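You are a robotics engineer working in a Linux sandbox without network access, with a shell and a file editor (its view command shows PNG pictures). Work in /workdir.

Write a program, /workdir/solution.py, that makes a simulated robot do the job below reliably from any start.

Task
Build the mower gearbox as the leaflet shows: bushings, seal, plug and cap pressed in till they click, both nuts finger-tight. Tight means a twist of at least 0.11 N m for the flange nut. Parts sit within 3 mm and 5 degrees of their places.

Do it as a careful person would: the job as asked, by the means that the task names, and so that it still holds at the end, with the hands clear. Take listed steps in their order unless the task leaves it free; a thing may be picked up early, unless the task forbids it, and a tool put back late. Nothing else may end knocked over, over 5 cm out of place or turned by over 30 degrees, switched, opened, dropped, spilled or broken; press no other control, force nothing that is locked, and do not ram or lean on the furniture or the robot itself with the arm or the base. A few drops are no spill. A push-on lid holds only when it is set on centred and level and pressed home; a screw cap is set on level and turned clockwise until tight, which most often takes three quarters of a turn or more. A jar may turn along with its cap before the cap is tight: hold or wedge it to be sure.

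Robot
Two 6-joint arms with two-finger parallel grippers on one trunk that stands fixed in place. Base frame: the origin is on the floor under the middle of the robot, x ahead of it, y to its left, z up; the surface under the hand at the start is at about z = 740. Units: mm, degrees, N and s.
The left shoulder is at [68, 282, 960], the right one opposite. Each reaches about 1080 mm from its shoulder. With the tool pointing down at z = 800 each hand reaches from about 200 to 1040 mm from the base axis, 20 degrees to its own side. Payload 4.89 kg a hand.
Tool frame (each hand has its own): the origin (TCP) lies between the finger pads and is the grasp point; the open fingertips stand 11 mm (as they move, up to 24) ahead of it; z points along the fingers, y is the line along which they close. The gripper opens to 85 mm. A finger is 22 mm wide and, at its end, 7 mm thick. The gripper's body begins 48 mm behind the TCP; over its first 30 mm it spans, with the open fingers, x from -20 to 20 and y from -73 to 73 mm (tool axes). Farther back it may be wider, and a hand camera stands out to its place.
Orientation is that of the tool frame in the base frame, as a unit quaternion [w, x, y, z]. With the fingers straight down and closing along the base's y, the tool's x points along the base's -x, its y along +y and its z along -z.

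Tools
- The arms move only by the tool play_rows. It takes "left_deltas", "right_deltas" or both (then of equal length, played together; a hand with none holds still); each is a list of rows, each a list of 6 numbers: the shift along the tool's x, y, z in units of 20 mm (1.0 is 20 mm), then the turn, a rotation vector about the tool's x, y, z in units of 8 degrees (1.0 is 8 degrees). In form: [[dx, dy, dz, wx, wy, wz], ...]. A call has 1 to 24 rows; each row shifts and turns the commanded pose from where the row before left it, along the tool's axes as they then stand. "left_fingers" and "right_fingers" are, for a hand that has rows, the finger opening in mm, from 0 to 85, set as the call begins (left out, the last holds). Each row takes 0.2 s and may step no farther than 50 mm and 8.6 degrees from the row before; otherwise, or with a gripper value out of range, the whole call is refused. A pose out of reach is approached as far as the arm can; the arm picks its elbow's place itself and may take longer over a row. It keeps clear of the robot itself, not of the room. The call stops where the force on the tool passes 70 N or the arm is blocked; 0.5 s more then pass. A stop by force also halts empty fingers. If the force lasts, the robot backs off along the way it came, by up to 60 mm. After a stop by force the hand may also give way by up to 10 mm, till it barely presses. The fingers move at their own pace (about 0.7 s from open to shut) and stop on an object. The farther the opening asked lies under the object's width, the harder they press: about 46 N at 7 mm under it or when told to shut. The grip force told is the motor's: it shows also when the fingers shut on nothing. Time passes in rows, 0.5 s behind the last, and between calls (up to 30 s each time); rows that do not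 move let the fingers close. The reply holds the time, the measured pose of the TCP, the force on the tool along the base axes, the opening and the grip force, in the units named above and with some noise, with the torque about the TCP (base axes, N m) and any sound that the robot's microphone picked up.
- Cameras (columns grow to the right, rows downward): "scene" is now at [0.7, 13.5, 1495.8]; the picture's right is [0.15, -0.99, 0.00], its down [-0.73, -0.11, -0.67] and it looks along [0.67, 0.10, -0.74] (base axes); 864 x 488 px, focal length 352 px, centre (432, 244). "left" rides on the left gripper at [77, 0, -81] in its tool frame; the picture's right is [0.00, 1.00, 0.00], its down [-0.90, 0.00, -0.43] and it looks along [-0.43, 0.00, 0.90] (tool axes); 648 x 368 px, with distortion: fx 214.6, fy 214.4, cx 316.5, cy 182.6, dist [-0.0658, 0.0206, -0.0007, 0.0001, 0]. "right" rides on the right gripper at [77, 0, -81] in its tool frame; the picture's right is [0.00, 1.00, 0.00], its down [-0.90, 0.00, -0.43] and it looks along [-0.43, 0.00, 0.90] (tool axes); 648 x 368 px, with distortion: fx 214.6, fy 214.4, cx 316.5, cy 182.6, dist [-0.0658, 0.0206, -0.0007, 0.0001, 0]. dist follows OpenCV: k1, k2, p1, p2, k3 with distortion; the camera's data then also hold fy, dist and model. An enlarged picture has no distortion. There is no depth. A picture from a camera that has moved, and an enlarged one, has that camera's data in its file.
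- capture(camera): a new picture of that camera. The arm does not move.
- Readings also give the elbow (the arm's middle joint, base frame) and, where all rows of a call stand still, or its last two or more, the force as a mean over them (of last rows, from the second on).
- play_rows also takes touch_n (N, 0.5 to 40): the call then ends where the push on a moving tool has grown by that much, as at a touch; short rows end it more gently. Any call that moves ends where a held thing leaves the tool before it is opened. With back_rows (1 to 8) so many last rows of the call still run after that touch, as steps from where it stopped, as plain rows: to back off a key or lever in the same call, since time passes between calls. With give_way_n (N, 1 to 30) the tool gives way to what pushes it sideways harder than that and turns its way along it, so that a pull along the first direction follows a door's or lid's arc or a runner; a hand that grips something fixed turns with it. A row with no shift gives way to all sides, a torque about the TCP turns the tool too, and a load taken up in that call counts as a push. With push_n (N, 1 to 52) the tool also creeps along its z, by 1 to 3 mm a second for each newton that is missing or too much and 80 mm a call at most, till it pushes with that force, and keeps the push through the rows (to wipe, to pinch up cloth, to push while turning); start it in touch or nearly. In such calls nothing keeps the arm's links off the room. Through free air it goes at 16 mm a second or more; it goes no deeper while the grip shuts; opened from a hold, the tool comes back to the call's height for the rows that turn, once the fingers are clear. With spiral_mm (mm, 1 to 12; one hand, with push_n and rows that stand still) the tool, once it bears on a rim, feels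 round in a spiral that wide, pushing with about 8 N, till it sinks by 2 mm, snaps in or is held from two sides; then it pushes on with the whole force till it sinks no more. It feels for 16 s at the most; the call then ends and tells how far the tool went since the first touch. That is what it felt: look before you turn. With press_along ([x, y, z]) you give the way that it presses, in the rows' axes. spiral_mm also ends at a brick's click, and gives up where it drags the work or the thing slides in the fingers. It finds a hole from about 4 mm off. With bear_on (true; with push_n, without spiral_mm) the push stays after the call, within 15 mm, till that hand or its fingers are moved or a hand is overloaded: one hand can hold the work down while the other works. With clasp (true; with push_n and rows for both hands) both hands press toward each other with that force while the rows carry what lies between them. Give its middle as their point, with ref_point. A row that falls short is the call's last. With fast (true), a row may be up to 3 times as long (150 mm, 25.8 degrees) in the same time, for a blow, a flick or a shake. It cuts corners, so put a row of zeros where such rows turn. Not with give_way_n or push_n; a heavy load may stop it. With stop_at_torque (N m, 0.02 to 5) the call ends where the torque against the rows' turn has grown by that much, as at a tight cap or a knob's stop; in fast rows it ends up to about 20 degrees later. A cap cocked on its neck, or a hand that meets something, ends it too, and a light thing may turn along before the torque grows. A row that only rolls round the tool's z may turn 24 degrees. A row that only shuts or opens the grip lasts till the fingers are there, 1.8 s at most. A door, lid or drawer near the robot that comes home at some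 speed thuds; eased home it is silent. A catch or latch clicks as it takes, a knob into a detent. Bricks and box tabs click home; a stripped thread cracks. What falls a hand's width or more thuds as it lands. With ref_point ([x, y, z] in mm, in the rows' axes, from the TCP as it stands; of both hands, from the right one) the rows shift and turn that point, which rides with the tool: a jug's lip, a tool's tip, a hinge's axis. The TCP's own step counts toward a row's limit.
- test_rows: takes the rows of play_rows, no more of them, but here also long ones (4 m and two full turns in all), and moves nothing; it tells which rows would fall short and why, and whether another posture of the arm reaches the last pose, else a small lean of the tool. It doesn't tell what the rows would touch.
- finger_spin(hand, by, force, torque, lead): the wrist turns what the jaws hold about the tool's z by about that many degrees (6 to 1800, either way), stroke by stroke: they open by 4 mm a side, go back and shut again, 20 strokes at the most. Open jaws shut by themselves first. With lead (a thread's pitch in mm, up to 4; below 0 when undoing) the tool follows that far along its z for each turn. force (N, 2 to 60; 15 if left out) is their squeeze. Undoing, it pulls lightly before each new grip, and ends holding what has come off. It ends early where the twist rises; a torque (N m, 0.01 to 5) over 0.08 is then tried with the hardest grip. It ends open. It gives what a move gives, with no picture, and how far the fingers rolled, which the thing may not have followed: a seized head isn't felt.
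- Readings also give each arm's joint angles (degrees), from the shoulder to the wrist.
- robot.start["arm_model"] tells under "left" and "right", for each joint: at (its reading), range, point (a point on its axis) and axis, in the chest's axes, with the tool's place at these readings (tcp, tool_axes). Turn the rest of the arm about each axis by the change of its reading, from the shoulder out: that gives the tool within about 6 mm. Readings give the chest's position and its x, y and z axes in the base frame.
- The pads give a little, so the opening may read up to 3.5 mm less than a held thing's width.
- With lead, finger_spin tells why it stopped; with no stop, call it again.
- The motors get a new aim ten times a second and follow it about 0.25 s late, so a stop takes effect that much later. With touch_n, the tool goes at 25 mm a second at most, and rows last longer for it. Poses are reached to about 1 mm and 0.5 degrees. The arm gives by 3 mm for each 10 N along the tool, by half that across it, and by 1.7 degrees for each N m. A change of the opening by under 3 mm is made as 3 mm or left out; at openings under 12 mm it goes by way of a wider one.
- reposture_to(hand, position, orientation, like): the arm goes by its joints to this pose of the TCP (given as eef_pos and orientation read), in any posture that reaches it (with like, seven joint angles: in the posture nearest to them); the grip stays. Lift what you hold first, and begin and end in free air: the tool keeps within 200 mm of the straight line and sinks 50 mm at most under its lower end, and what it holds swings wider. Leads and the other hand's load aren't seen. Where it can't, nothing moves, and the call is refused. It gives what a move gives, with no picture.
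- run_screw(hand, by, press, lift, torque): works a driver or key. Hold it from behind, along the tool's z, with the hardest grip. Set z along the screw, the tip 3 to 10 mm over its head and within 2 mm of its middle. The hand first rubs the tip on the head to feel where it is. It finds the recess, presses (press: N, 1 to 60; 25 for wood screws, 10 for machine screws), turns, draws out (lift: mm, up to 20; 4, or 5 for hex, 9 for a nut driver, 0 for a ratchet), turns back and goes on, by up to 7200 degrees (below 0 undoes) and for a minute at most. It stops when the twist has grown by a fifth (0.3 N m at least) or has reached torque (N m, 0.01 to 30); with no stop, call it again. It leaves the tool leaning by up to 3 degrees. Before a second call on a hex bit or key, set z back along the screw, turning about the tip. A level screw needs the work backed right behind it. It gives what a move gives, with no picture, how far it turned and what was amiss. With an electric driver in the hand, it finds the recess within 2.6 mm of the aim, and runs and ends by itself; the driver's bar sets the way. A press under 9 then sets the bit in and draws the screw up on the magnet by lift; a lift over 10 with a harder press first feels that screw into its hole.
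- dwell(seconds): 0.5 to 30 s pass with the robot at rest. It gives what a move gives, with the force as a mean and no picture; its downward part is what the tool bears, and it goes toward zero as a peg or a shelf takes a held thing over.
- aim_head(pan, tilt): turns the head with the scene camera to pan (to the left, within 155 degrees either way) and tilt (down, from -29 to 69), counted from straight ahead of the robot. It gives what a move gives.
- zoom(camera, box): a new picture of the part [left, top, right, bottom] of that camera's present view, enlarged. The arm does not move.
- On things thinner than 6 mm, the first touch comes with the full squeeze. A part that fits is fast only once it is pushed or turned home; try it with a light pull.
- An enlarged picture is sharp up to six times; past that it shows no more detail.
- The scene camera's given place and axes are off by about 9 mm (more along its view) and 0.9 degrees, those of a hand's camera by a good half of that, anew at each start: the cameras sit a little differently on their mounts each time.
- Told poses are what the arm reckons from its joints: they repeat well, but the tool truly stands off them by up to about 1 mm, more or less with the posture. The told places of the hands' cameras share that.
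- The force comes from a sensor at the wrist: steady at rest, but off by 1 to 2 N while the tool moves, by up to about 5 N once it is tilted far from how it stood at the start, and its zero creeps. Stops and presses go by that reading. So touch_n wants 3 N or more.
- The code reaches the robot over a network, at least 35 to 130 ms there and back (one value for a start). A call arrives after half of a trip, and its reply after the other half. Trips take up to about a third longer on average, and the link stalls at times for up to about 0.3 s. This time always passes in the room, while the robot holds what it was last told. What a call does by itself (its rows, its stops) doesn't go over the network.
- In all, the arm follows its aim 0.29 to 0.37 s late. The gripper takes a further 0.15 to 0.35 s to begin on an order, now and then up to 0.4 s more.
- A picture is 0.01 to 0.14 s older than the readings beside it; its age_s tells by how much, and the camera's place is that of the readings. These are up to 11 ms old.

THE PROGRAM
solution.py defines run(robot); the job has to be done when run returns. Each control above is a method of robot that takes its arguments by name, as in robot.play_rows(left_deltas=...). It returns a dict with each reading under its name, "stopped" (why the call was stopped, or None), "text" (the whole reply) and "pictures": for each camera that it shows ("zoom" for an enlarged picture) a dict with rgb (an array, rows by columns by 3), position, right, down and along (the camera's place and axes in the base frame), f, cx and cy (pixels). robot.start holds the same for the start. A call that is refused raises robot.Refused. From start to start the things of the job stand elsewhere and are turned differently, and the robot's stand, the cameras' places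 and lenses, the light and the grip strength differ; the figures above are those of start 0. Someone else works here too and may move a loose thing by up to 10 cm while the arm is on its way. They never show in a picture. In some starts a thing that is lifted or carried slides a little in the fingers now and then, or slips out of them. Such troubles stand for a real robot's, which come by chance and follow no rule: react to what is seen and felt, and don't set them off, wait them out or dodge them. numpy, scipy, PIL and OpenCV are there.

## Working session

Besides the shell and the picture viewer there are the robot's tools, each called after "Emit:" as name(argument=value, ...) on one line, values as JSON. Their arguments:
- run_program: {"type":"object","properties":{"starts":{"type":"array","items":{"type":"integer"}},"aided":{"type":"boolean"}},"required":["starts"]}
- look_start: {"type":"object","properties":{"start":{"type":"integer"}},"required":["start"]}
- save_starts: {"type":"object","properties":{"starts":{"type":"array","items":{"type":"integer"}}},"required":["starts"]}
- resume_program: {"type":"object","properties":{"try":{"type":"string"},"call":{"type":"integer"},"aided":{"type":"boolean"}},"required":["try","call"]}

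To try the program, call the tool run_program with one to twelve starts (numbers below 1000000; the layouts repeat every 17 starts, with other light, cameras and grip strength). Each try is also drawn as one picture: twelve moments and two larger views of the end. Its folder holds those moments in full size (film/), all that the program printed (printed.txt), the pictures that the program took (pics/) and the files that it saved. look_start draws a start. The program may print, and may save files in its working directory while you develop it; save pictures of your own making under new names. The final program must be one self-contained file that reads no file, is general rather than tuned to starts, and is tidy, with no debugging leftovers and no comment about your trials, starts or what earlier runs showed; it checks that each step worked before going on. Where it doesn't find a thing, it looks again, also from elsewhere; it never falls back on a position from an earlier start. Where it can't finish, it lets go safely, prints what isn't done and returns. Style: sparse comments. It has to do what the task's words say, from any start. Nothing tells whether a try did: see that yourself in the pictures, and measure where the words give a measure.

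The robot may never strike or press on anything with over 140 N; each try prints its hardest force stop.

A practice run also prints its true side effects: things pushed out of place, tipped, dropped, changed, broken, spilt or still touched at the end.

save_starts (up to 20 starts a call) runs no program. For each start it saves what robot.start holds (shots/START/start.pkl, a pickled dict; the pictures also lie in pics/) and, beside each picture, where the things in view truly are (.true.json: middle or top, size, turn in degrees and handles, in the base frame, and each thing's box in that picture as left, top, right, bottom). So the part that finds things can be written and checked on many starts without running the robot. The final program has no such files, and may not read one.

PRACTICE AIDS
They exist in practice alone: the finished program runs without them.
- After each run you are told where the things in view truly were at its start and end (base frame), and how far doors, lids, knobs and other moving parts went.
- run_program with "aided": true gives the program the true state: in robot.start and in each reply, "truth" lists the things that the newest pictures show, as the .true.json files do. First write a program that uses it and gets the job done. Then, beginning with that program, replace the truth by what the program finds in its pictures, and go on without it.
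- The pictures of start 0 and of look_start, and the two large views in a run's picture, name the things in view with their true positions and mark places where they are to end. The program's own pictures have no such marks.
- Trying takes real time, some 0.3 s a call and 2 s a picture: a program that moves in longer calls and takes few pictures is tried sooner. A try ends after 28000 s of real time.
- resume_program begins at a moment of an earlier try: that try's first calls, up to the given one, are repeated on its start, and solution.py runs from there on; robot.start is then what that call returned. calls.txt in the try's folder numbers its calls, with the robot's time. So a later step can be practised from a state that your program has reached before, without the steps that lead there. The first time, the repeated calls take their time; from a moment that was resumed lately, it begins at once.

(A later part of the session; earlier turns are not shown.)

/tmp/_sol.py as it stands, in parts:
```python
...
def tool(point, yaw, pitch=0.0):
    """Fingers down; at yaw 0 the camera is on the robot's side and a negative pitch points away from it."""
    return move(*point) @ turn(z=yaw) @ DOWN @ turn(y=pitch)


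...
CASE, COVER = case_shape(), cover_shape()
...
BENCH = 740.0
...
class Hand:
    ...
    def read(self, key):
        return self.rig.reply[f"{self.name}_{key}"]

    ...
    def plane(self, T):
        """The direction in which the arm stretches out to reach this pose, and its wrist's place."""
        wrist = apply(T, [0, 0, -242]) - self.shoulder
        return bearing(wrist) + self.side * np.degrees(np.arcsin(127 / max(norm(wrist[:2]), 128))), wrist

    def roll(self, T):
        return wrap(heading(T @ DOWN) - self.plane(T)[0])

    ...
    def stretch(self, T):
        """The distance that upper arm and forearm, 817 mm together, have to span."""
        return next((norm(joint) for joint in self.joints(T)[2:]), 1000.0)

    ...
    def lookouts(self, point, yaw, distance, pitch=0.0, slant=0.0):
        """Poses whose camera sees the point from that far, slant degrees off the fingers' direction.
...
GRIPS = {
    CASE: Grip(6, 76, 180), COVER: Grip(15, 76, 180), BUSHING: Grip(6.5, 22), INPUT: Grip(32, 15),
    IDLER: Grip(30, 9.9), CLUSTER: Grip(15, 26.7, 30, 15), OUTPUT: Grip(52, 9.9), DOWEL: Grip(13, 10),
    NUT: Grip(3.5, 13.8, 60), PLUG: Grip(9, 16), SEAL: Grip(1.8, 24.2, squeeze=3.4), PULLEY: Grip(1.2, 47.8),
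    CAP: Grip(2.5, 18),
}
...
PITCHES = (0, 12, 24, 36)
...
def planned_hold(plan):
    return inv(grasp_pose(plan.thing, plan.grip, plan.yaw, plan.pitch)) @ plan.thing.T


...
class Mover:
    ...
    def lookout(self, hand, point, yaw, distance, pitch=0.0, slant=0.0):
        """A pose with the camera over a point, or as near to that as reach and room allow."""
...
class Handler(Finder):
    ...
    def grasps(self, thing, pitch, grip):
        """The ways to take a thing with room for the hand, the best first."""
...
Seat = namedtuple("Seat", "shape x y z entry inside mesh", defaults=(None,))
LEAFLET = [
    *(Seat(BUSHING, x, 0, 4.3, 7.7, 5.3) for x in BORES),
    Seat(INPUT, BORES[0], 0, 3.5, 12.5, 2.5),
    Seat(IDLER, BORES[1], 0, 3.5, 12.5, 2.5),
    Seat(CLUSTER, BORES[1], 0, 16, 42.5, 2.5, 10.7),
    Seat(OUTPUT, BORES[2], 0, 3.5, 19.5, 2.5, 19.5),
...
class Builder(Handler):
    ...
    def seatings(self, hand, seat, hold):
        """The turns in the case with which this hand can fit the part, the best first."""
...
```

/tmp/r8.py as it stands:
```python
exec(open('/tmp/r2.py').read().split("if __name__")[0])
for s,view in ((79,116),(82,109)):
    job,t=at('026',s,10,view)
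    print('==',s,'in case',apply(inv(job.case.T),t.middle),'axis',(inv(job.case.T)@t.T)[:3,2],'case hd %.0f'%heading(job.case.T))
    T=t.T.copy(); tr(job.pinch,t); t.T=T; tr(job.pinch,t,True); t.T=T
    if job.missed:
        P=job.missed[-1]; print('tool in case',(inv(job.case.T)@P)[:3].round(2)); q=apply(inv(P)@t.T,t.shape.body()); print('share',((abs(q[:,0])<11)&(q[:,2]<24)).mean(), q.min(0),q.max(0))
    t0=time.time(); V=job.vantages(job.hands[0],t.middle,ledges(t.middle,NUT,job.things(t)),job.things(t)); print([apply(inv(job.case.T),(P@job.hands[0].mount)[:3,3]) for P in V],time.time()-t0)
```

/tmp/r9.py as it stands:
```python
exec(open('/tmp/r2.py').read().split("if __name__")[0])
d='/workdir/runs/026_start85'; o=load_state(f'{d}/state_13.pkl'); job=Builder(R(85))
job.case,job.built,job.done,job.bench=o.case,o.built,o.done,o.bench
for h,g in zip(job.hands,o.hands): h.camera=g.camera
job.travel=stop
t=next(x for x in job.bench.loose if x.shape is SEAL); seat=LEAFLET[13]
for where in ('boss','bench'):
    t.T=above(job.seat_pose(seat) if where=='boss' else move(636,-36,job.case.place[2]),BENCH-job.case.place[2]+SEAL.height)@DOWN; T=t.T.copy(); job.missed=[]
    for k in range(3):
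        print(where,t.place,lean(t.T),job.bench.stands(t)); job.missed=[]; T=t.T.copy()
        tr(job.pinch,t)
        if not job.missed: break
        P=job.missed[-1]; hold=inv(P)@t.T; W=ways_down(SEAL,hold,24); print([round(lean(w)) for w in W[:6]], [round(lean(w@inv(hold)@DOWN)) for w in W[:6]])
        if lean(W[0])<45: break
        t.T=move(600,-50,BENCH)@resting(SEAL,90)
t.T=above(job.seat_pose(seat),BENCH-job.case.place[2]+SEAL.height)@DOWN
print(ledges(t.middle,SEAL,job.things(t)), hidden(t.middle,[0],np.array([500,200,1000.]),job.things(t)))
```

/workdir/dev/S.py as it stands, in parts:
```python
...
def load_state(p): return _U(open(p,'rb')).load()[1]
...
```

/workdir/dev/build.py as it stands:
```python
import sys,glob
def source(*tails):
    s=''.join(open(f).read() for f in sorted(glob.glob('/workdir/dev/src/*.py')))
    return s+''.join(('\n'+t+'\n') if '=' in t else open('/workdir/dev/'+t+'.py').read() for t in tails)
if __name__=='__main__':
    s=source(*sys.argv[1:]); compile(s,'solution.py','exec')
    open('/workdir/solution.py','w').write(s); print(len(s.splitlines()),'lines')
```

```bash
cd /workdir; cat > /tmp/r11.py <<'E'
exec(open('/workdir/dev/S.py').read())
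import os
def note(*a): pass
new=Hand.reaches
def old(self,T,spare=0.0): return 250 < self.stretch(T) < 797 - spare and abs(self.roll(T)) < 163
dirs={}
for d in sorted(glob.glob('/workdir/runs/02[4-7]_start*')):
    if os.path.exists(d+'/state_0.pkl') and os.path.exists(d+'/state_-1.pkl'): dirs[int(d.split('start')[1])%17]=d
print(sorted(dirs))
def first(job,seat):
    things=sorted([t for t in job.bench.loose if t.shape is seat.shape],key=lambda t:norm(t.place-job.case.place)); out=[]
    for thing in things:
        got=None
        for pitch in PITCHES:
            for plan in job.grasps(thing,pitch,GRIPS[seat.shape]):
                T=planned_hold(plan)
                if job.seatings(plan.hand,Seat(*seat) ,T): got=(plan.hand.name[0],pitch,round(plan.merit)); break
            if got: break
        look=got and job.lookout(plan.hand,thing.middle,plan.yaw,235,0,0) is not None
        out.append((got,look))
    return out
Builder.phase=lambda s,seat:(0,360 if seat.shape is COVER else 15)
for k,d in sorted(dirs.items()):
    job=load_state(d+'/state_0.pkl')
    for h in job.hands: h.barred=[]
    res=[]
    for f in (old,new):
        Hand.reaches=f; r={}
        for seat in {s.shape:s for s in LEAFLET}.values(): r[seat.shape.name]=first(job,seat)
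        sc=[]
        for shift in (0,55,-55):
            for y in (130,-130):
                for x,dist in ((320, 320), (480, 320), (645, 320), (820, 320), (1000, 390)):
                    for hand in job.hands:
                        p=np.array([max(x - abs(shift), 300), 70 + 260 * hand.side + y + shift, BENCH])
                        T=next(hand.lookouts(p,0,dist,0,10),None); sc.append(None if T is None else tuple(T[:3,3].round()))
        r['scan']=sc
        r['cal']=[[job.lookout(h,t.middle,h.plane(tool(t.place,0))[0]+yaw,*how) is not None for yaw,*how in ((-110, 270, 0, 12), (-50, 300, -20, 24), (0, 250, 0, 0), (110, 270, 0, 12), (110, 250, 20, 8))] for h in job.hands for t in [min([job.case]+[t for t in job.bench.loose if t.shape is COVER],key=lambda t:norm(t.place-h.shoulder))]]
        res.append(r)
    print(k,d[-12:],{n:(res[0][n],res[1][n]) for n in res[0] if res[0][n]!=res[1][n] and n!='scan'},'scan diff',sum(a!=b for a,b in zip(res[0]['scan'],res[1]['scan'])),res[1]['scan'].count(None),flush=True)
E
timeout 560 python3 /tmp/r11.py
```

```text
[0, 1, 2, 3, 4, 5, 6, 7, 8, 9, 10, 11, 12, 13, 14, 15, 16]
0 /026_start85 {} scan diff 0 0
1 /026_start86 {} scan diff 0 0
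2 /026_start87 {} scan diff 0 0
3 /026_start88 {} scan diff 0 0
4 /027_start89 {} scan diff 0 0
5 /027_start90 {} scan diff 0 0
6 /027_start91 {} scan diff 0 0
7 /027_start92 {} scan diff 0 0
8 /027_start93 {} scan diff 0 0
9 /027_start94 {} scan diff 0 0
10 /027_start95 {} scan diff 0 0
11 /027_start96 {} scan diff 0 0
12 /027_start97 {} scan diff 0 0
13 /027_start98 {} scan diff 0 0
14 /027_start99 {} scan diff 0 0
15 027_start100 {} scan diff 0 0
16 /026_start84 {} scan diff 0 0
```

```bash
cd /workdir; cat >> dev/S.py <<'E'
_load_state=load_state
def load_state(p):
    job=_load_state(p)
    for h in job.hands: h.barred=getattr(h,'barred',[])
    return job
E
cat /tmp/r2.py | head -40; cat /tmp/r10.py; (timeout 280 python3 /tmp/r8.py; timeout 200 python3 /tmp/r9.py) 2>&1 | cut -c1-220 | tail -30
```

```text
exec(open('/workdir/dev/S.py').read())
import re
class R:
    def __init__(s,n): s.start=pickle.load(open(f'/workdir/shots/{n%17}/start.pkl','rb'))
class Stop(Exception): pass
def stop(*a,**k): raise Stop()
def at(run,s,k,view,drop=()):
    d=f'/workdir/runs/{run}_start{s}'; o=load_state(f'{d}/state_{k}.pkl'); job=Builder(R(s))
    job.case,job.built,job.done,job.bench=o.case,o.built,o.done,o.bench
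    for h,g in zip(job.hands,o.hands): h.camera=g.camera
    v,things,others=load_view(glob.glob(f'{d}/v/{view:03d}_*.pkl')[0]); t=things[0]
    t.T=above(t.T,BENCH-v.camera.bench)
    job.case=next(x for x in others if x.shape is CASE); job.bench.rack=next(x for x in others if x.shape is RACK)
    job.built={}; job.bench.loose=[x for x in others if x.shape not in (CASE,RACK)]+[t]
    job.bench.loose=[x for x in job.bench.loose if x is t or x.shape not in SLID_IN or not overlap(x,job.case)]; job.travel=stop
    return job,t
def tr(f,*a):
    t0=time.time()
    try: r=f(*a)
    except Stop: r='planned'
    print(f.__name__,r,'%.1fs'%(time.time()-t0),flush=True)
if __name__=='__main__':
  for s,name in ((64,'bushing'),(65,'bushing'),(67,'bushing'),(69,'bushing'),(76,'bushing'),(68,'dowel'),(72,'dowel'),(71,'flange')):
    L=open(f'/workdir/runs/023_start{s}/log.txt').read().split('\n')
    i=next((i for i,l in enumerate(L) if 'cannot be stood up' in l),1360)
    j=next(j for j in range(i,len(L)) if L[j].startswith('EXAM') and name in L[j] and ' True ' in L[j] and 'true=[]' not in L[j])
    job,t=at('023',s,0,int(L[j-1].split()[1]))
    print('==',s,L[j][:110],'in case',apply(inv(job.case.T),t.middle),'axis',(inv(job.case.T)@t.T)[:3,2],'case hd %.0f'%heading(job.case.T))
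    T=t.T.copy(); tr(job.pinch,t); t.T=T; tr(job.rake,t)
exec(open('/workdir/dev/S.py').read())
d='/workdir/runs/027_start89'; job=load_state(d+'/state_3.pkl'); B=job.bench
B.loose=[t for t in B.loose if t.shape is not INPUT]
z=zooms(d); first=[view_file(f,job.hands[k%2].camera) for k,f in enumerate(z[:20])]
old=B.clutter.copy(); sure=B.sure.copy(); inp=Thing(INPUT,move(783,91.6,739.2)); B.loose.append(inp)
built=job.built; job.built={}; B.learn_clutter(first,job.things()); B.loose.remove(inp); job.built=built
print('clutter change',np.abs(B.clutter-old).max(), len(B.spikes))
k=next(i for i,f in enumerate(z) if f.endswith('199_zoom')); views=[view_file(f,job.hands[j%2].camera,20) for j,f in enumerate(z[k:k+20])]
out=B.strays(views,[INPUT],job.things())
for m,t in sorted(out,key=lambda h:-h[0])[:4]: print(m,B.cluttered(t),t.middle,lean(t.T))
 [ -0.91   0.04   0.41 -60.41]
 [ -0.41   0.    -0.91  27.58]]
share 0.5454545454545454 [-11.11  -9.32  12.73] [ 7.86  9.29 32.33]
[array([-61.69, -40.12, 235.67]), array([  21.32, -127.03,  235.67])] 0.19993805885314941
== 82 in case [ -1.97 -48.83   7.71] axis [ 0.94 -0.28 -0.19] case hd -107
pinch False 1.3s
    pinch flange nut left -3.01 24.00 Grip(tip=np.float64(5.657676796689657), width=np.float32(16.350431), every=0, phase=0, x=np.float64(-0.009219567861975975), y=np.float64(0.09654892575554186), squeeze=10) 32.35 11.63
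pinch planned 3.5s
tool in case [[ -0.03  -1.     0.01  -2.68]
 [ -0.91   0.03   0.41 -62.36]
 [ -0.41  -0.    -0.91  27.29]]
share 0.4624505928853755 [-14.58  -8.18  14.22] [ 4.31  8.18 31.86]
[array([-64.3 , -91.17, 231.47]), array([  50.55, -102.86,  231.48])] 0.2498030662536621
boss [578.96 219.14 817.  ] 179.99938351985185 False
    pinch oil seal left -9.56 56.00 Grip(tip=np.float64(2.3699653735793618), width=np.float32(24.176598), every=0, phase=0, x=np.float64(0.17473908412409855), y=np.float64(0.010630531936612897), squeeze=3.4) 40.18 11.82
pinch planned 1.2s
[90, 93, 87, 96, 99, 84] [34, 31, 37, 28, 25, 40]
boss [596.  -50.  752.1] 89.99999999999999 False
    pinch oil seal right 4.99 32.00 Grip(tip=np.float64(3.9816631508520004), width=np.float32(24.2), every=0, phase=0, x=np.float64(-0.16742243826536196), y=np.float64(0.0), squeeze=3.4) 40.20 1.37
pinch planned 0.8s
[18, 15, 21, 24, 27, 30] [40, 43, 37, 34, 31, 28]
bench [636. -36. 748.] 180.0 False
    pinch oil seal right -9.34 40.00 Grip(tip=np.float64(2.248214532109955), width=np.float32(24.2), every=0, phase=0, x=np.float64(0.5639722297271419), y=np.float64(0.0), squeeze=3.4) 40.20 13.57
pinch planned 0.8s
[90, 93, 96, 99, 102, 105] [50, 47, 44, 41, 38, 35]
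bench [596.  -50.  752.1] 89.99999999999999 False
    pinch oil seal right 4.31 40.00 Grip(tip=np.float64(3.9816629946033117), width=np.float32(24.2), every=0, phase=0, x=np.float64(-0.16742232647754918), y=np.float64(0.0), squeeze=3.4) 40.20 1.67
pinch planned 0.9s
[18, 21, 15, 12, 24, 27] [32, 29, 35, 38, 26, 23]
[12, 24, 39, 57, 69] 1.0
```

```bash
cd /workdir; cp -r dev/src dev/src_028; python3 dev/build.py devhooks tail_run
```

```text
2315 lines
```

Emit:
run_program(starts=[101,102,103,104,105,106,107,108,109,110,111,112])

```text
start 101: the program ran to its end; ended at 1010 s after 396 calls; force stops 0; side effects: none; picture: runs/028_start101/film.png
truly, at the start (base frame, mm): gear case middle [656.0, 57.0, 775.0], turned -84.0 degrees; input shaft middle [511.0, 315.0, 786.0], turned -130.0 degrees; idler shaft middle [775.0, 265.0, 773.0], turned -90.0 degrees; cluster gear middle [666.0, -137.0, 756.0], turned -18.0 degrees; output gear middle [808.0, 58.0, 784.0], turned 124.0 degrees; dowel pin middle [722.0, 438.0, 750.0], turned 55.0 degrees; dowel pin middle [839.0, 326.0, 750.0], turned -107.0 degrees; gear cover middle [776.0, -227.0, 762.0], turned 74.0 degrees; drive pulley middle [800.0, 142.0, 747.0], turned -74.0 degrees; bronze bushing middle [495.0, 95.0, 746.0], turned 28.0 degrees; bronze bushing middle [775.0, 424.0, 746.0], turned 87.0 degrees; bronze bushing middle [505.0, -49.0, 746.0], turned 27.0 degrees; flange nut middle [566.0, 73.0, 746.0], turned -143.0 degrees; flange nut middle [576.0, 32.0, 746.0], turned -152.0 degrees; oil seal middle [829.0, -34.0, 744.0], turned -176.0 degrees; vent plug middle [574.0, -129.0, 749.0], turned 67.0 degrees
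truly, at the end (base frame, mm): gear case middle [657.0, 57.0, 775.0], turned -84.0 degrees; input shaft middle [652.0, 102.0, 789.0], turned 140.0 degrees; idler shaft middle [656.0, 64.0, 770.0], turned -174.0 degrees; cluster gear middle [656.0, 64.0, 772.0], turned 48.0 degrees; output gear middle [660.0, 26.0, 787.0], turned -159.0 degrees; dowel pin middle [621.0, 132.0, 764.0], turned -29.0 degrees; dowel pin middle [693.0, -18.0, 764.0], turned 153.0 degrees; gear cover middle [657.0, 57.0, 786.0], turned -84.0 degrees; drive pulley middle [652.0, 102.0, 816.0], turned -98.0 degrees; bronze bushing middle [652.0, 102.0, 750.0], turned -27.0 degrees; bronze bushing middle [660.0, 26.0, 750.0], turned -12.0 degrees; bronze bushing middle [656.0, 64.0, 750.0], turned -28.0 degrees; flange nut middle [637.0, -24.0, 803.0], turned -70.0 degrees; flange nut middle [676.0, 137.0, 803.0], turned -68.0 degrees; oil seal middle [660.0, 26.0, 813.0], turned -99.0 degrees; vent plug middle [656.0, 64.0, 810.0], turned 149.0 degrees
The gearbox is built.
troubles: []

start 102: the program ran to its end; ended at 999 s after 396 calls; force stops 0; side effects: none; picture: runs/028_start102/film.png
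truly, at the start (base frame, mm): gear case middle [576.0, 249.0, 775.0], turned -85.0 degrees; input shaft middle [821.0, 218.0, 786.0], turned -161.0 degrees; idler shaft middle [825.0, 365.0, 773.0], turned -90.0 degrees; cluster gear middle [756.0, -200.0, 756.0], turned 165.0 degrees; output gear middle [825.0, 307.0, 790.0], turned -90.0 degrees; dowel pin middle [826.0, 525.0, 750.0], turned 39.0 degrees; dowel pin middle [705.0, 334.0, 750.0], turned -40.0 degrees; gear cover middle [811.0, -14.0, 762.0], turned 115.0 degrees; drive pulley middle [659.0, 539.0, 747.0], turned -35.0 degrees; bronze bushing middle [676.0, 283.0, 746.0], turned 116.0 degrees; bronze bushing middle [796.0, 163.0, 746.0], turned -30.0 degrees; bronze bushing middle [667.0, 409.0, 746.0], turned -155.0 degrees; flange nut middle [706.0, 196.0, 746.0], turned -11.0 degrees; flange nut middle [576.0, -153.0, 746.0], turned 65.0 degrees; oil seal middle [636.0, -36.0, 744.0], turned -114.0 degrees; vent plug middle [502.0, -55.0, 749.0], turned 111.0 degrees
truly, at the end (base frame, mm): gear case middle [577.0, 250.0, 775.0], turned -84.0 degrees; input shaft middle [572.0, 295.0, 789.0], turned 128.0 degrees; idler shaft middle [576.0, 257.0, 770.0], turned 111.0 degrees; cluster gear middle [576.0, 257.0, 772.0], turned -127.0 degrees; output gear middle [580.0, 219.0, 787.0], turned -175.0 degrees; dowel pin middle [540.0, 325.0, 764.0], turned -59.0 degrees; dowel pin middle [613.0, 176.0, 764.0], turned -122.0 degrees; gear cover middle [577.0, 250.0, 786.0], turned -84.0 degrees; drive pulley middle [572.0, 295.0, 816.0], turned 8.0 degrees; bronze bushing middle [572.0, 295.0, 750.0], turned 32.0 degrees; bronze bushing middle [576.0, 257.0, 750.0], turned 110.0 degrees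; flange nut middle [596.0, 331.0, 803.0], turned -128.0 degrees; flange nut middle [558.0, 169.0, 803.0], turned 110.0 degrees; oil seal middle [581.0, 219.0, 813.0], turned -49.0 degrees; vent plug middle [576.0, 257.0, 810.0], turned 177.0 degrees; push cap middle [572.0, 295.0, 831.0], turned 167.0 degrees
The gearbox is built.
troubles: []

start 103: the program ran to its end; ended at 1613 s after 685 calls; force stops 0; side effects: none; picture: runs/028_start103/film.png
truly, at the start (base frame, mm): gear case middle [770.0, 197.0, 775.0], turned -8.0 degrees; input shaft middle [940.0, 239.0, 786.0], turned 115.0 degrees; idler shaft middle [875.0, 365.0, 773.0], turned -90.0 degrees; cluster gear middle [612.0, -50.0, 756.0], turned 87.0 degrees; output gear middle [918.0, 146.0, 784.0], turned 172.0 degrees; dowel pin middle [676.0, 434.0, 750.0], turned -66.0 degrees; dowel pin middle [873.0, 521.0, 750.0], turned 109.0 degrees; gear cover middle [831.0, -147.0, 762.0], turned -128.0 degrees; drive pulley middle [707.0, 342.0, 747.0], turned -56.0 degrees; bronze bushing middle [796.0, 508.0, 746.0], turned -159.0 degrees; bronze bushing middle [731.0, 74.0, 746.0], turned -107.0 degrees; bronze bushing middle [826.0, 116.0, 746.0], turned 75.0 degrees; flange nut middle [686.0, -255.0, 746.0], turned -176.0 degrees; flange nut middle [779.0, 28.0, 746.0], turned -4.0 degrees; vent plug middle [721.0, 116.0, 749.0], turned 81.0 degrees; push cap middle [578.0, 311.0, 746.0], turned -111.0 degrees
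truly, at the end (base frame, mm): gear case middle [774.0, 197.0, 775.0], turned -8.0 degrees; input shaft middle [730.0, 203.0, 789.0], turned 97.0 degrees; idler shaft middle [767.0, 198.0, 770.0], turned -98.0 degrees; cluster gear middle [767.0, 198.0, 772.0], turned 123.0 degrees; output gear middle [805.0, 192.0, 787.0], turned -180.0 degrees; dowel pin middle [855.0, 213.0, 764.0], turned -89.0 degrees; dowel pin middle [693.0, 180.0, 764.0], turned 87.0 degrees; gear cover middle [774.0, 197.0, 786.0], turned -8.0 degrees; drive pulley middle [730.0, 203.0, 816.0], turned -83.0 degrees; bronze bushing middle [767.0, 198.0, 750.0], turned 148.0 degrees; bronze bushing middle [805.0, 192.0, 750.0], turned 113.0 degrees; bronze bushing middle [729.0, 204.0, 750.0], turned -36.0 degrees; flange nut middle [847.0, 158.0, 803.0], turned -169.0 degrees; flange nut middle [701.0, 236.0, 803.0], turned 10.0 degrees; oil seal middle [805.0, 192.0, 813.0], turned 160.0 degrees; vent plug middle [767.0, 198.0, 810.0], turned 163.0 degrees
The gearbox is built.
troubles: ['a move ended early: stopped in row 4 (left hand): the held thi', 'the bushing is not where it was', 'the bushing is not where it was', 'a move ended early: stopped in row 7 (left hand): the held thi', 'a move ended early: stopped in row 5 (left hand): the held thi', 'a move ended early: stopped in row 5 (left hand): the held thi', 'the bushing is not where it was']

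start 104: the program ran to its end; ended at 1075 s after 414 calls; force stops 0; side effects: none; picture: runs/028_start104/film.png
truly, at the start (base frame, mm): gear case middle [855.0, -20.0, 775.0], turned -97.0 degrees; input shaft middle [550.0, 166.0, 786.0], turned -18.0 degrees; idler shaft middle [875.0, 215.0, 773.0], turned -90.0 degrees; cluster gear middle [670.0, -135.0, 756.0], turned 32.0 degrees; output gear middle [680.0, 117.0, 784.0], turned 129.0 degrees; dowel pin middle [722.0, 213.0, 750.0], turned 7.0 degrees; dowel pin middle [773.0, 138.0, 750.0], turned -45.0 degrees; gear cover middle [823.0, -266.0, 762.0], turned 90.0 degrees; drive pulley middle [792.0, 363.0, 747.0], turned 113.0 degrees; bronze bushing middle [937.0, 218.0, 746.0], turned -78.0 degrees; bronze bushing middle [522.0, 54.0, 746.0], turned 39.0 degrees; bronze bushing middle [985.0, 271.0, 746.0], turned -138.0 degrees; flange nut middle [550.0, -288.0, 746.0], turned -126.0 degrees; flange nut middle [684.0, -274.0, 746.0], turned 21.0 degrees; oil seal middle [604.0, -209.0, 744.0], turned -17.0 degrees; vent plug middle [666.0, -1.0, 749.0], turned -105.0 degrees
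truly, at the end (base frame, mm): gear case middle [537.0, -92.0, 775.0], turned -97.0 degrees; input shaft middle [543.0, -47.0, 789.0], turned -97.0 degrees; idler shaft middle [538.0, -85.0, 770.0], turned 173.0 degrees; cluster gear middle [538.0, -85.0, 772.0], turned 97.0 degrees; output gear middle [534.0, -122.0, 787.0], turned 49.0 degrees; dowel pin middle [519.0, -11.0, 764.0], turned -90.0 degrees; dowel pin middle [556.0, -172.0, 764.0], turned -142.0 degrees; gear cover middle [538.0, -92.0, 786.0], turned -97.0 degrees; drive pulley middle [543.0, -47.0, 816.0], turned 23.0 degrees; bronze bushing middle [538.0, -85.0, 750.0], turned -130.0 degrees; bronze bushing middle [543.0, -47.0, 750.0], turned -27.0 degrees; bronze bushing middle [533.0, -123.0, 750.0], turned 170.0 degrees; flange nut middle [574.0, -18.0, 803.0], turned -80.0 degrees; flange nut middle [500.0, -166.0, 803.0], turned 98.0 degrees; oil seal middle [534.0, -122.0, 813.0], turned 67.0 degrees; vent plug middle [539.0, -85.0, 810.0], turned -53.0 degrees
The gearbox is built.
troubles: []

start 105: the program ran to its end; ended at 1600 s after 802 calls; force stops 0; side effects: none; picture: runs/028_start105/film.png
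truly, at the start (base frame, mm): gear case middle [608.0, 101.0, 775.0], turned -3.0 degrees; input shaft middle [907.0, 491.0, 786.0], turned -28.0 degrees; idler shaft middle [875.0, 365.0, 773.0], turned -90.0 degrees; cluster gear middle [738.0, -52.0, 756.0], turned -171.0 degrees; output gear middle [798.0, 82.0, 784.0], turned 149.0 degrees; dowel pin middle [865.0, 242.0, 750.0], turned -105.0 degrees; gear cover middle [840.0, -126.0, 762.0], turned 81.0 degrees; drive pulley middle [734.0, 296.0, 747.0], turned 45.0 degrees; bronze bushing middle [654.0, 448.0, 746.0], turned 37.0 degrees; bronze bushing middle [728.0, 179.0, 746.0], turned -73.0 degrees; bronze bushing middle [734.0, 435.0, 746.0], turned -145.0 degrees; flange nut middle [877.0, 102.0, 746.0], turned 69.0 degrees; flange nut middle [671.0, -131.0, 746.0], turned -66.0 degrees; oil seal middle [859.0, 179.0, 744.0], turned -130.0 degrees; vent plug middle [742.0, -215.0, 749.0], turned -38.0 degrees; push cap middle [759.0, 542.0, 746.0], turned 89.0 degrees
truly, at the end (base frame, mm): gear case middle [608.0, 101.0, 775.0], turned -3.0 degrees; input shaft middle [907.0, 491.0, 786.0], turned -28.0 degrees; idler shaft middle [875.0, 365.0, 773.0], turned -90.0 degrees; cluster gear middle [738.0, -52.0, 756.0], turned -171.0 degrees; output gear middle [798.0, 82.0, 784.0], turned 149.0 degrees; dowel pin middle [865.0, 242.0, 750.0], turned -105.0 degrees; gear cover middle [840.0, -126.0, 762.0], turned 81.0 degrees; drive pulley middle [734.0, 296.0, 747.0], turned 45.0 degrees; bronze bushing middle [564.0, 103.0, 750.0], turned 18.0 degrees; bronze bushing middle [772.0, 96.0, 746.0], turned -74.0 degrees; bronze bushing middle [601.0, 101.0, 750.0], turned -164.0 degrees;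 flange nut middle [877.0, 102.0, 746.0], turned 69.0 degrees; flange nut middle [671.0, -131.0, 746.0], turned -66.0 degrees; oil seal middle [859.0, 179.0, 744.0], turned -130.0 degrees; vent plug middle [742.0, -215.0, 749.0], turned -38.0 degrees; push cap middle [759.0, 542.0, 746.0], turned 89.0 degrees
Stopped 2 the bushing was not found
troubles: ['the bushing is not where it was', 'the bushing is not where it was', 'the bushing is not where it was', 'the bushing is not where it was', 'the bushing was not found', 'the bushing was not found', 'the bushing was not found', 'the bushing was not found', 'the bushing was not found', 'the bushing was not found']

start 106: the program ran to its end; ended at 1096 s after 413 calls; force stops 0; side effects: none; picture: runs/028_start106/film.png
truly, at the start (base frame, mm): gear case middle [688.0, -42.0, 775.0], turned -95.0 degrees; input shaft middle [783.0, 91.0, 786.0], turned 67.0 degrees; idler shaft middle [825.0, 215.0, 773.0], turned -90.0 degrees; cluster gear middle [545.0, 53.0, 756.0], turned 60.0 degrees; output gear middle [889.0, 314.0, 784.0], turned -117.0 degrees; dowel pin middle [877.0, 22.0, 750.0], turned -85.0 degrees; dowel pin middle [792.0, -42.0, 750.0], turned -143.0 degrees; gear cover middle [670.0, -354.0, 762.0], turned -102.0 degrees; drive pulley middle [793.0, 12.0, 747.0], turned -172.0 degrees; bronze bushing middle [648.0, 118.0, 746.0], turned 153.0 degrees; bronze bushing middle [618.0, 210.0, 746.0], turned 87.0 degrees; bronze bushing middle [542.0, -88.0, 746.0], turned -150.0 degrees; flange nut middle [766.0, -365.0, 746.0], turned -119.0 degrees; flange nut middle [465.0, -27.0, 746.0], turned -2.0 degrees; oil seal middle [776.0, -81.0, 744.0], turned 21.0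 degrees; vent plug middle [633.0, -165.0, 749.0], turned -179.0 degrees
truly, at the end (base frame, mm): gear case middle [688.0, -42.0, 775.0], turned -94.0 degrees; input shaft middle [692.0, 3.0, 789.0], turned -4.0 degrees; idler shaft middle [689.0, -34.0, 770.0], turned 176.0 degrees; cluster gear middle [689.0, -34.0, 772.0], turned -11.0 degrees; output gear middle [686.0, -72.0, 787.0], turned 158.0 degrees; dowel pin middle [666.0, 38.0, 764.0], turned -132.0 degrees; gear cover middle [689.0, -41.0, 786.0], turned -94.0 degrees; drive pulley middle [692.0, 3.0, 816.0], turned -124.0 degrees; bronze bushing middle [689.0, -35.0, 750.0], turned 119.0 degrees; bronze bushing middle [686.0, -73.0, 750.0], turned -9.0 degrees; bronze bushing middle [692.0, 3.0, 750.0], turned -79.0 degrees; flange nut middle [655.0, -117.0, 803.0], turned -20.0 degrees; flange nut middle [722.0, 34.0, 803.0], turned 40.0 degrees; oil seal middle [687.0, -72.0, 813.0], turned 102.0 degrees; vent plug middle [689.0, -34.0, 810.0], turned -138.0 degrees; push cap middle [692.0, 3.0, 831.0], turned -85.0 degrees
The gearbox is built.
troubles: ['the bushing is not where it was']

start 107: the program ran to its end; ended at 1074 s after 410 calls; force stops 0; side effects: none; picture: runs/028_start107/film.png
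truly, at the start (base frame, mm): gear case middle [695.0, 50.0, 775.0], turned -90.0 degrees; input shaft middle [657.0, 339.0, 786.0], turned -38.0 degrees; idler shaft middle [825.0, 265.0, 773.0], turned -90.0 degrees; cluster gear middle [616.0, -88.0, 756.0], turned -162.0 degrees; output gear middle [781.0, 129.0, 784.0], turned 178.0 degrees; dowel pin middle [817.0, 394.0, 750.0], turned 171.0 degrees; dowel pin middle [674.0, 168.0, 750.0], turned -67.0 degrees; gear cover middle [503.0, 14.0, 762.0], turned -79.0 degrees; drive pulley middle [573.0, 177.0, 747.0], turned 168.0 degrees; bronze bushing middle [876.0, 96.0, 746.0], turned 54.0 degrees; bronze bushing middle [780.0, 18.0, 746.0], turned -168.0 degrees; bronze bushing middle [544.0, 387.0, 746.0], turned -39.0 degrees; flange nut middle [615.0, 82.0, 746.0], turned 50.0 degrees; flange nut middle [790.0, -163.0, 746.0], turned 18.0 degrees; oil seal middle [760.0, -315.0, 744.0], turned 148.0 degrees; vent plug middle [463.0, -219.0, 749.0], turned -122.0 degrees
truly, at the end (base frame, mm): gear case middle [684.0, 55.0, 775.0], turned -99.0 degrees; input shaft middle [691.0, 99.0, 789.0], turned -145.0 degrees; idler shaft middle [685.0, 62.0, 770.0], turned 171.0 degrees; cluster gear middle [685.0, 61.0, 772.0], turned -119.0 degrees; output gear middle [679.0, 24.0, 787.0], turned 91.0 degrees; dowel pin middle [668.0, 136.0, 764.0], turned 12.0 degrees; dowel pin middle [700.0, -27.0, 764.0], turned -90.0 degrees; gear cover middle [684.0, 54.0, 786.0], turned -99.0 degrees; drive pulley middle [690.0, 99.0, 816.0], turned 95.0 degrees; bronze bushing middle [685.0, 61.0, 750.0], turned 17.0 degrees; bronze bushing middle [691.0, 99.0, 750.0], turned 108.0 degrees; bronze bushing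 middle [679.0, 24.0, 750.0], turned -152.0 degrees; flange nut middle [723.0, 128.0, 803.0], turned -79.0 degrees; flange nut middle [644.0, -18.0, 803.0], turned 97.0 degrees; oil seal middle [679.0, 24.0, 813.0], turned -133.0 degrees; vent plug middle [685.0, 61.0, 810.0], turned -56.0 degrees
The gearbox is built.
troubles: ['a move ended early: stopped in row 5 (left hand): the held thi']

start 108: the program ran to its end; ended at 1181 s after 465 calls; force stops 0; side effects: none; picture: runs/028_start108/film.png
truly, at the start (base frame, mm): gear case middle [425.0, 143.0, 775.0], turned 116.0 degrees; input shaft middle [787.0, 340.0, 786.0], turned -35.0 degrees; idler shaft middle [725.0, 315.0, 773.0], turned -90.0 degrees; cluster gear middle [761.0, -154.0, 756.0], turned 12.0 degrees; output gear middle [595.0, 113.0, 784.0], turned -121.0 degrees; dowel pin middle [591.0, 485.0, 750.0], turned 9.0 degrees; dowel pin middle [582.0, 250.0, 750.0], turned -167.0 degrees; gear cover middle [479.0, -206.0, 762.0], turned 54.0 degrees; drive pulley middle [467.0, 341.0, 747.0], turned -43.0 degrees; bronze bushing middle [552.0, 484.0, 746.0], turned -125.0 degrees; bronze bushing middle [638.0, -35.0, 746.0], turned 142.0 degrees; bronze bushing middle [682.0, 121.0, 746.0], turned -14.0 degrees; flange nut middle [626.0, 19.0, 746.0], turned -15.0 degrees; flange nut middle [567.0, -1.0, 746.0], turned -144.0 degrees; oil seal middle [637.0, 137.0, 744.0], turned 88.0 degrees; vent plug middle [685.0, 162.0, 749.0], turned -4.0 degrees
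truly, at the end (base frame, mm): gear case middle [425.0, 143.0, 775.0], turned 115.0 degrees; input shaft middle [444.0, 102.0, 789.0], turned -110.0 degrees; idler shaft middle [428.0, 136.0, 770.0], turned -163.0 degrees; cluster gear middle [428.0, 136.0, 772.0], turned 94.0 degrees; output gear middle [411.0, 171.0, 787.0], turned -166.0 degrees; dowel pin middle [484.0, 84.0, 764.0], turned -100.0 degrees; dowel pin middle [366.0, 201.0, 764.0], turned 103.0 degrees; gear cover middle [424.0, 142.0, 786.0], turned 116.0 degrees; drive pulley middle [444.0, 102.0, 816.0], turned -110.0 degrees; bronze bushing middle [412.0, 171.0, 750.0], turned 139.0 degrees; bronze bushing middle [428.0, 136.0, 750.0], turned 105.0 degrees; bronze bushing middle [444.0, 102.0, 750.0], turned -20.0 degrees; flange nut middle [417.0, 225.0, 803.0], turned 70.0 degrees; flange nut middle [433.0, 60.0, 803.0], turned -49.0 degrees; oil seal middle [411.0, 170.0, 813.0], turned -20.0 degrees; vent plug middle [427.0, 136.0, 810.0], turned -54.0 degrees
The gearbox is built.
troubles: ['a move ended early: stopped in row 5 (right hand): the held th', 'a move ended early: stopped in row 11 (left hand): the held th', 'a move ended early: stopped in row 11 (left hand): the held th']

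start 109: the program ran to its end; ended at 1024 s after 395 calls; force stops 0; side effects: none; picture: runs/028_start109/film.png
truly, at the start (base frame, mm): gear case middle [637.0, 73.0, 775.0], turned -95.0 degrees; input shaft middle [795.0, 498.0, 786.0], turned -50.0 degrees; idler shaft middle [775.0, 315.0, 773.0], turned -90.0 degrees; cluster gear middle [501.0, 56.0, 756.0], turned 168.0 degrees; output gear middle [530.0, 241.0, 784.0], turned 3.0 degrees; dowel pin middle [739.0, 75.0, 750.0], turned -166.0 degrees; dowel pin middle [604.0, 303.0, 750.0], turned 33.0 degrees; gear cover middle [806.0, -241.0, 762.0], turned -174.0 degrees; drive pulley middle [618.0, 453.0, 747.0], turned 128.0 degrees; bronze bushing middle [754.0, 179.0, 746.0], turned -12.0 degrees; bronze bushing middle [764.0, 38.0, 746.0], turned 135.0 degrees; bronze bushing middle [548.0, 152.0, 746.0], turned -175.0 degrees; flange nut middle [621.0, -99.0, 746.0], turned -122.0 degrees; flange nut middle [660.0, -285.0, 746.0], turned -83.0 degrees; oil seal middle [574.0, -71.0, 744.0], turned -106.0 degrees; vent plug middle [843.0, 145.0, 749.0], turned 37.0 degrees
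truly, at the end (base frame, mm): gear case middle [637.0, 73.0, 775.0], turned -96.0 degrees; input shaft middle [642.0, 118.0, 789.0], turned -171.0 degrees; idler shaft middle [638.0, 81.0, 770.0], turned 173.0 degrees; cluster gear middle [638.0, 80.0, 772.0], turned 104.0 degrees; output gear middle [634.0, 43.0, 787.0], turned -92.0 degrees; dowel pin middle [656.0, -7.0, 764.0], turned 113.0 degrees; dowel pin middle [618.0, 154.0, 764.0], turned -63.0 degrees; gear cover middle [637.0, 74.0, 786.0], turned -96.0 degrees; drive pulley middle [642.0, 119.0, 816.0], turned 9.0 degrees; bronze bushing middle [638.0, 80.0, 750.0], turned 99.0 degrees; bronze bushing middle [642.0, 118.0, 750.0], turned 102.0 degrees; flange nut middle [674.0, 148.0, 803.0], turned -17.0 degrees; flange nut middle [600.0, -1.0, 803.0], turned -21.0 degrees; oil seal middle [634.0, 43.0, 813.0], turned -52.0 degrees; vent plug middle [638.0, 81.0, 810.0], turned -45.0 degrees; push cap middle [642.0, 118.0, 831.0], turned 158.0 degrees
The gearbox is built.
troubles: []

start 110: the program ran to its end; ended at 1839 s after 761 calls; force stops 0; side effects: none; picture: runs/028_start110/film.png
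truly, at the start (base frame, mm): gear case middle [865.0, 212.0, 775.0], turned -3.0 degrees; input shaft middle [990.0, 301.0, 786.0], turned 70.0 degrees; idler shaft middle [925.0, 365.0, 773.0], turned -90.0 degrees; cluster gear middle [784.0, 112.0, 756.0], turned -63.0 degrees; output gear middle [671.0, 326.0, 784.0], turned -137.0 degrees; dowel pin middle [828.0, 275.0, 750.0], turned -83.0 degrees; dowel pin middle [775.0, 341.0, 750.0], turned -102.0 degrees; gear cover middle [917.0, -4.0, 762.0], turned -96.0 degrees; drive pulley middle [758.0, 447.0, 747.0], turned -140.0 degrees; bronze bushing middle [807.0, 30.0, 746.0], turned -25.0 degrees; bronze bushing middle [586.0, 437.0, 746.0], turned -74.0 degrees; bronze bushing middle [993.0, 216.0, 746.0], turned 43.0 degrees; flange nut middle [662.0, 256.0, 746.0], turned -133.0 degrees; flange nut middle [674.0, -106.0, 746.0], turned 90.0 degrees; oil seal middle [628.0, 22.0, 744.0], turned 7.0 degrees; vent plug middle [857.0, 140.0, 749.0], turned -32.0 degrees
truly, at the end (base frame, mm): gear case middle [643.0, 176.0, 775.0], turned -15.0 degrees; input shaft middle [600.0, 187.0, 789.0], turned 30.0 degrees; idler shaft middle [636.0, 177.0, 770.0], turned -105.0 degrees; cluster gear middle [636.0, 177.0, 772.0], turned -63.0 degrees; output gear middle [673.0, 168.0, 787.0], turned -158.0 degrees; dowel pin middle [726.0, 183.0, 764.0], turned -113.0 degrees; dowel pin middle [561.0, 169.0, 764.0], turned -115.0 degrees; gear cover middle [643.0, 176.0, 786.0], turned -15.0 degrees; drive pulley middle [758.0, 447.0, 747.0], turned -140.0 degrees; bronze bushing middle [599.0, 187.0, 750.0], turned -26.0 degrees; bronze bushing middle [636.0, 178.0, 750.0], turned -104.0 degrees; bronze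 bushing middle [673.0, 168.0, 750.0], turned 25.0 degrees; flange nut middle [574.0, 223.0, 803.0], turned 123.0 degrees; flange nut middle [711.0, 129.0, 803.0], turned 72.0 degrees; oil seal middle [628.0, 22.0, 744.0], turned 7.0 degrees; vent plug middle [599.0, 187.0, 843.0], turned -28.0 degrees
Stopped 12 the vent plug was not found
troubles: ['the bushing is not where it was', 'the cover cannot be fitted as it is held', 'the vent plug stands too high', 'the vent plug is not where it was', 'the vent plug was not found', 'the vent plug was not found', 'the vent plug was not found', 'the vent plug was not found', 'the vent plug was not found', 'the vent plug was not found']

start 111: the program ran to its end; ended at 1009 s after 396 calls; force stops 0; side effects: none; picture: runs/028_start111/film.png
truly, at the start (base frame, mm): gear case middle [700.0, -37.0, 775.0], turned 116.0 degrees; input shaft middle [733.0, 362.0, 786.0], turned 27.0 degrees; idler shaft middle [725.0, 215.0, 773.0], turned -90.0 degrees; cluster gear middle [492.0, -186.0, 756.0], turned -159.0 degrees; output gear middle [429.0, 90.0, 784.0], turned 149.0 degrees; dowel pin middle [790.0, 284.0, 750.0], turned -52.0 degrees; dowel pin middle [520.0, 155.0, 750.0], turned 166.0 degrees; gear cover middle [693.0, -240.0, 762.0], turned 30.0 degrees; drive pulley middle [589.0, 124.0, 747.0], turned 17.0 degrees; bronze bushing middle [533.0, -12.0, 746.0], turned -156.0 degrees; bronze bushing middle [444.0, -48.0, 746.0], turned 89.0 degrees; bronze bushing middle [436.0, 359.0, 746.0], turned 152.0 degrees; flange nut middle [551.0, 61.0, 746.0], turned 50.0 degrees; flange nut middle [579.0, 21.0, 746.0], turned -32.0 degrees; oil seal middle [458.0, -276.0, 744.0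], turned 148.0 degrees; vent plug middle [733.0, -377.0, 749.0], turned 169.0 degrees
truly, at the end (base frame, mm): gear case middle [701.0, -37.0, 775.0], turned 117.0 degrees; input shaft middle [721.0, -77.0, 789.0], turned -49.0 degrees; idler shaft middle [704.0, -43.0, 770.0], turned -154.0 degrees; cluster gear middle [704.0, -43.0, 772.0], turned 138.0 degrees; output gear middle [687.0, -9.0, 787.0], turned 121.0 degrees; dowel pin middle [761.0, -94.0, 764.0], turned -116.0 degrees; dowel pin middle [641.0, 20.0, 764.0], turned 117.0 degrees; gear cover middle [701.0, -37.0, 786.0], turned 117.0 degrees; drive pulley middle [721.0, -77.0, 816.0], turned -46.0 degrees; bronze bushing middle [721.0, -77.0, 750.0], turned 171.0 degrees; bronze bushing middle [704.0, -43.0, 750.0], turned 71.0 degrees; bronze bushing middle [687.0, -9.0, 750.0], turned 73.0 degrees; flange nut middle [691.0, 45.0, 803.0], turned 145.0 degrees; flange nut middle [711.0, -119.0, 803.0], turned -112.0 degrees; oil seal middle [687.0, -9.0, 813.0], turned 78.0 degrees; vent plug middle [704.0, -43.0, 810.0], turned 105.0 degrees
The gearbox is built.
troubles: []

start 112: the program ran to its end; ended at 1065 s after 410 calls; force stops 0; side effects: none; picture: runs/028_start112/film.png
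truly, at the start (base frame, mm): gear case middle [914.0, 2.0, 775.0], turned -111.0 degrees; input shaft middle [1060.0, 240.0, 786.0], turned -44.0 degrees; idler shaft middle [925.0, 215.0, 773.0], turned -90.0 degrees; cluster gear middle [625.0, -152.0, 756.0], turned -123.0 degrees; output gear middle [749.0, 175.0, 784.0], turned -32.0 degrees; dowel pin middle [659.0, 215.0, 750.0], turned -67.0 degrees; gear cover middle [619.0, -342.0, 762.0], turned 174.0 degrees; drive pulley middle [962.0, 374.0, 747.0], turned -163.0 degrees; bronze bushing middle [699.0, -49.0, 746.0], turned 139.0 degrees; bronze bushing middle [783.0, 93.0, 746.0], turned 3.0 degrees; bronze bushing middle [743.0, 326.0, 746.0], turned 144.0 degrees; flange nut middle [731.0, -196.0, 746.0], turned 81.0 degrees; flange nut middle [939.0, -148.0, 746.0], turned -36.0 degrees; oil seal middle [765.0, 11.0, 744.0], turned 110.0 degrees; vent plug middle [805.0, -307.0, 749.0], turned -53.0 degrees; push cap middle [820.0, 139.0, 746.0], turned 110.0 degrees
truly, at the end (base frame, mm): gear case middle [623.0, 39.0, 775.0], turned -110.0 degrees; input shaft middle [639.0, 82.0, 789.0], turned 39.0 degrees; idler shaft middle [626.0, 46.0, 770.0], turned 147.0 degrees; cluster gear middle [626.0, 46.0, 772.0], turned -69.0 degrees; output gear middle [613.0, 10.0, 787.0], turned -129.0 degrees; dowel pin middle [623.0, -43.0, 764.0], turned -176.0 degrees; gear cover middle [624.0, 40.0, 786.0], turned -110.0 degrees; drive pulley middle [639.0, 82.0, 816.0], turned 99.0 degrees; bronze bushing middle [639.0, 81.0, 750.0], turned -166.0 degrees; bronze bushing middle [626.0, 46.0, 750.0], turned -93.0 degrees; flange nut middle [677.0, 103.0, 803.0], turned 152.0 degrees; flange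 nut middle [570.0, -24.0, 803.0], turned 31.0 degrees; oil seal middle [613.0, 10.0, 813.0], turned 146.0 degrees; vent plug middle [626.0, 46.0, 810.0], turned 17.0 degrees; push cap middle [639.0, 82.0, 831.0], turned 177.0 degrees
The gearbox is built.
troubles: []
```

```bash
cd /workdir; cat dev/ev.sh; grep -n "TROUBLE\|=== state\|examine\|inspect\|stock\|gone\|dropped" runs/028_start105/log.txt | cut -c1-200 | head -120
```

```text
#!/bin/bash
grep -E "DROP|dropped|TRUTH \[\(|EXAM|TROUBLE|pinch|put down|=== state|gone|large|plan |second|inspect [a-z]|examine [a-z]|stock" $1/log.txt | sed -e 's/np.float[0-9]*(\([-0-9]*\.[0-9]\)[0-9e-]*)/\1/g' -e 's/, every=0, phase=0//; s/, squeeze=10//' | cut -c1-${2:-190}
27:      stock [('oil seal', [859.0, 179.0, 740.0]), ('bushing', [655.0, 447.0, 740.0]), ('push cap', [759.0, 542.0, 740.0]), ('pulley', [734.0, 295.0, 740.0]), ('flange nut', [877.0, 102.0, 739.0]), 
39:      stock [('cluster gear', [738.0, -52.0, 739.0])] of 1
54:=== state -1 at call 95
56:      inspect case 0.94 [ 0.54 -0.24 -0.15] 0.00
57:      view 0 inspect
60:=== state 0 at call 97
64:      inspect bushing 0.98 [ 0.97 -0.02  0.71] 0.00
65:      view 1 inspect
69:      TROUBLE the bushing is not where it was 
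93:      stock [('bushing', [655.0, 447.0, 740.0]), ('bushing', [734.0, 434.0, 740.0])] of 1
129:      examine bushing 0.30 0.43 0.95 81.63 [895.5  -79.3  748.74] 738.13
130:      view 3 examine
131:      view 4 examine
136:      examine bushing 0.30 0.42 1.32 76.36 [ 879.1  -169.36  752.05] 741.80
137:      view 5 examine
138:      view 6 examine
143:      examine bushing 0.30 0.43 1.00 79.29 [894.56 -88.15 749.4 ] 738.94
144:      view 7 examine
145:      view 8 examine
150:      examine bushing 0.36 0.51 1.16 79.95 [ 880.85 -163.44  748.41] 737.90
151:      view 9 examine
152:      view 10 examine
153:      stock [('bushing', [655.0, 447.0, 740.0]), ('bushing', [734.0, 434.0, 740.0])] of 1
157:      inspect bushing 0.97 [-0.43  0.59  0.68] 0.00
158:      view 11 inspect
189:=== state 1 at call 182
226:      examine bushing 0.33 0.47 1.43 85.80 [ 888.79 -180.36  750.37] 739.54
227:      view 17 examine
228:      view 18 examine
231:      examine bushing 0.47 0.67 1.06 78.17 [ 887.18 -127.31  750.4 ] 740.01
232:      view 19 examine
233:      view 20 examine
234:      stock [('bushing', [734.0, 434.0, 740.0]), ('bushing', [882.0, -126.0, 749.0])] of 1
244:      TROUBLE the bushing is not where it was 
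270:      examine bushing 0.24 0.28 1.42 0.00 [ 744.34 -218.34  746.31] 740.46
271:      view 22 examine
272:      view 23 examine
276:      examine bushing 0.36 0.52 1.49 84.76 [ 890.72 -171.04  749.53] 738.74
277:      view 24 examine
278:      view 25 examine
283:      examine bushing 0.17 0.09 1.90 17.68 [821.73  73.07 746.4 ] 739.20
284:      view 26 examine
285:      view 27 examine
289:      examine bushing 0.32 0.18 1.83 102.49 [ 776.52 -419.51  752.92] 741.00
290:      view 28 examine
291:      view 29 examine
295:      examine bushing 0.29 0.42 0.94 78.38 [893.46 -92.9  750.05] 739.65
296:      view 30 examine
297:      view 31 examine
298:      stock [('bushing', [734.0, 434.0, 740.0])] of 1
334:      examine bushing 0.29 0.41 1.10 77.36 [892.92 -91.89 750.13] 739.80
335:      view 32 examine
336:      view 33 examine
341:      examine bushing 0.32 0.46 1.11 86.97 [ 888.8  -124.92  750.66] 739.77
342:      view 34 examine
343:      view 35 examine
344:      stock [('bushing', [734.0, 434.0, 740.0])] of 1
348:      inspect bushing 0.97 [0.31 0.36 0.72] 0.00
349:      view 36 inspect
380:=== state 2 at call 322
417:      examine bushing 0.40 0.57 1.23 82.51 [ 883.67 -141.55  750.64] 739.97
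418:      view 42 examine
419:      view 43 examine
420:      stock [('bushing', [878.0, -141.0, 749.0])] of 1
430:      TROUBLE the bushing is not where it was 
457:      examine bushing 0.35 0.47 1.60 83.27 [ 895.47 -145.83  752.08] 741.37
458:      view 45 examine
459:      view 46 examine
463:      examine bushing 0.23 0.33 1.24 108.66 [815.39  66.17 753.5 ] 741.34
464:      view 47 examine
465:      view 48 examine
466:      stock [] of 1
502:      examine bushing 0.39 0.56 1.23 82.63 [ 884.8  -133.95  750.29] 739.62
503:      view 49 examine
504:      view 50 examine
505:      stock [('bushing', [879.0, -133.0, 749.0])] of 1
515:      TROUBLE the bushing is not where it was 
552:      examine bushing 0.32 0.45 1.52 86.04 [ 901.8  -107.91  751.82] 740.97
553:      view 52 examine
554:      view 53 examine
555:      stock [] of 1
587:      stock [] of 1
588:      TROUBLE the bushing was not found 
623:      stock [] of 1
624:      TROUBLE the bushing was not found 
659:      stock [] of 1
660:      TROUBLE the bushing was not found 
695:      stock [] of 1
696:      TROUBLE the bushing was not found 
731:      stock [] of 1
732:      TROUBLE the bushing was not found 
767:      stock [] of 1
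768:      TROUBLE the bushing was not found 
807:      examine bushing 0.38 0.54 1.50 84.99 [ 890.8  -171.42  749.89] 739.10
808:      view 54 examine
809:      view 55 examine
810:      stock [] of 1
811:      TROUBLE the bushing was not found 
844:      stock [] of 1
845:      TROUBLE the bushing was not found 
880:      stock [] of 1
881:      TROUBLE the bushing was not found 
916:      stock [] of 1
917:      TROUBLE the bushing was not found 
```

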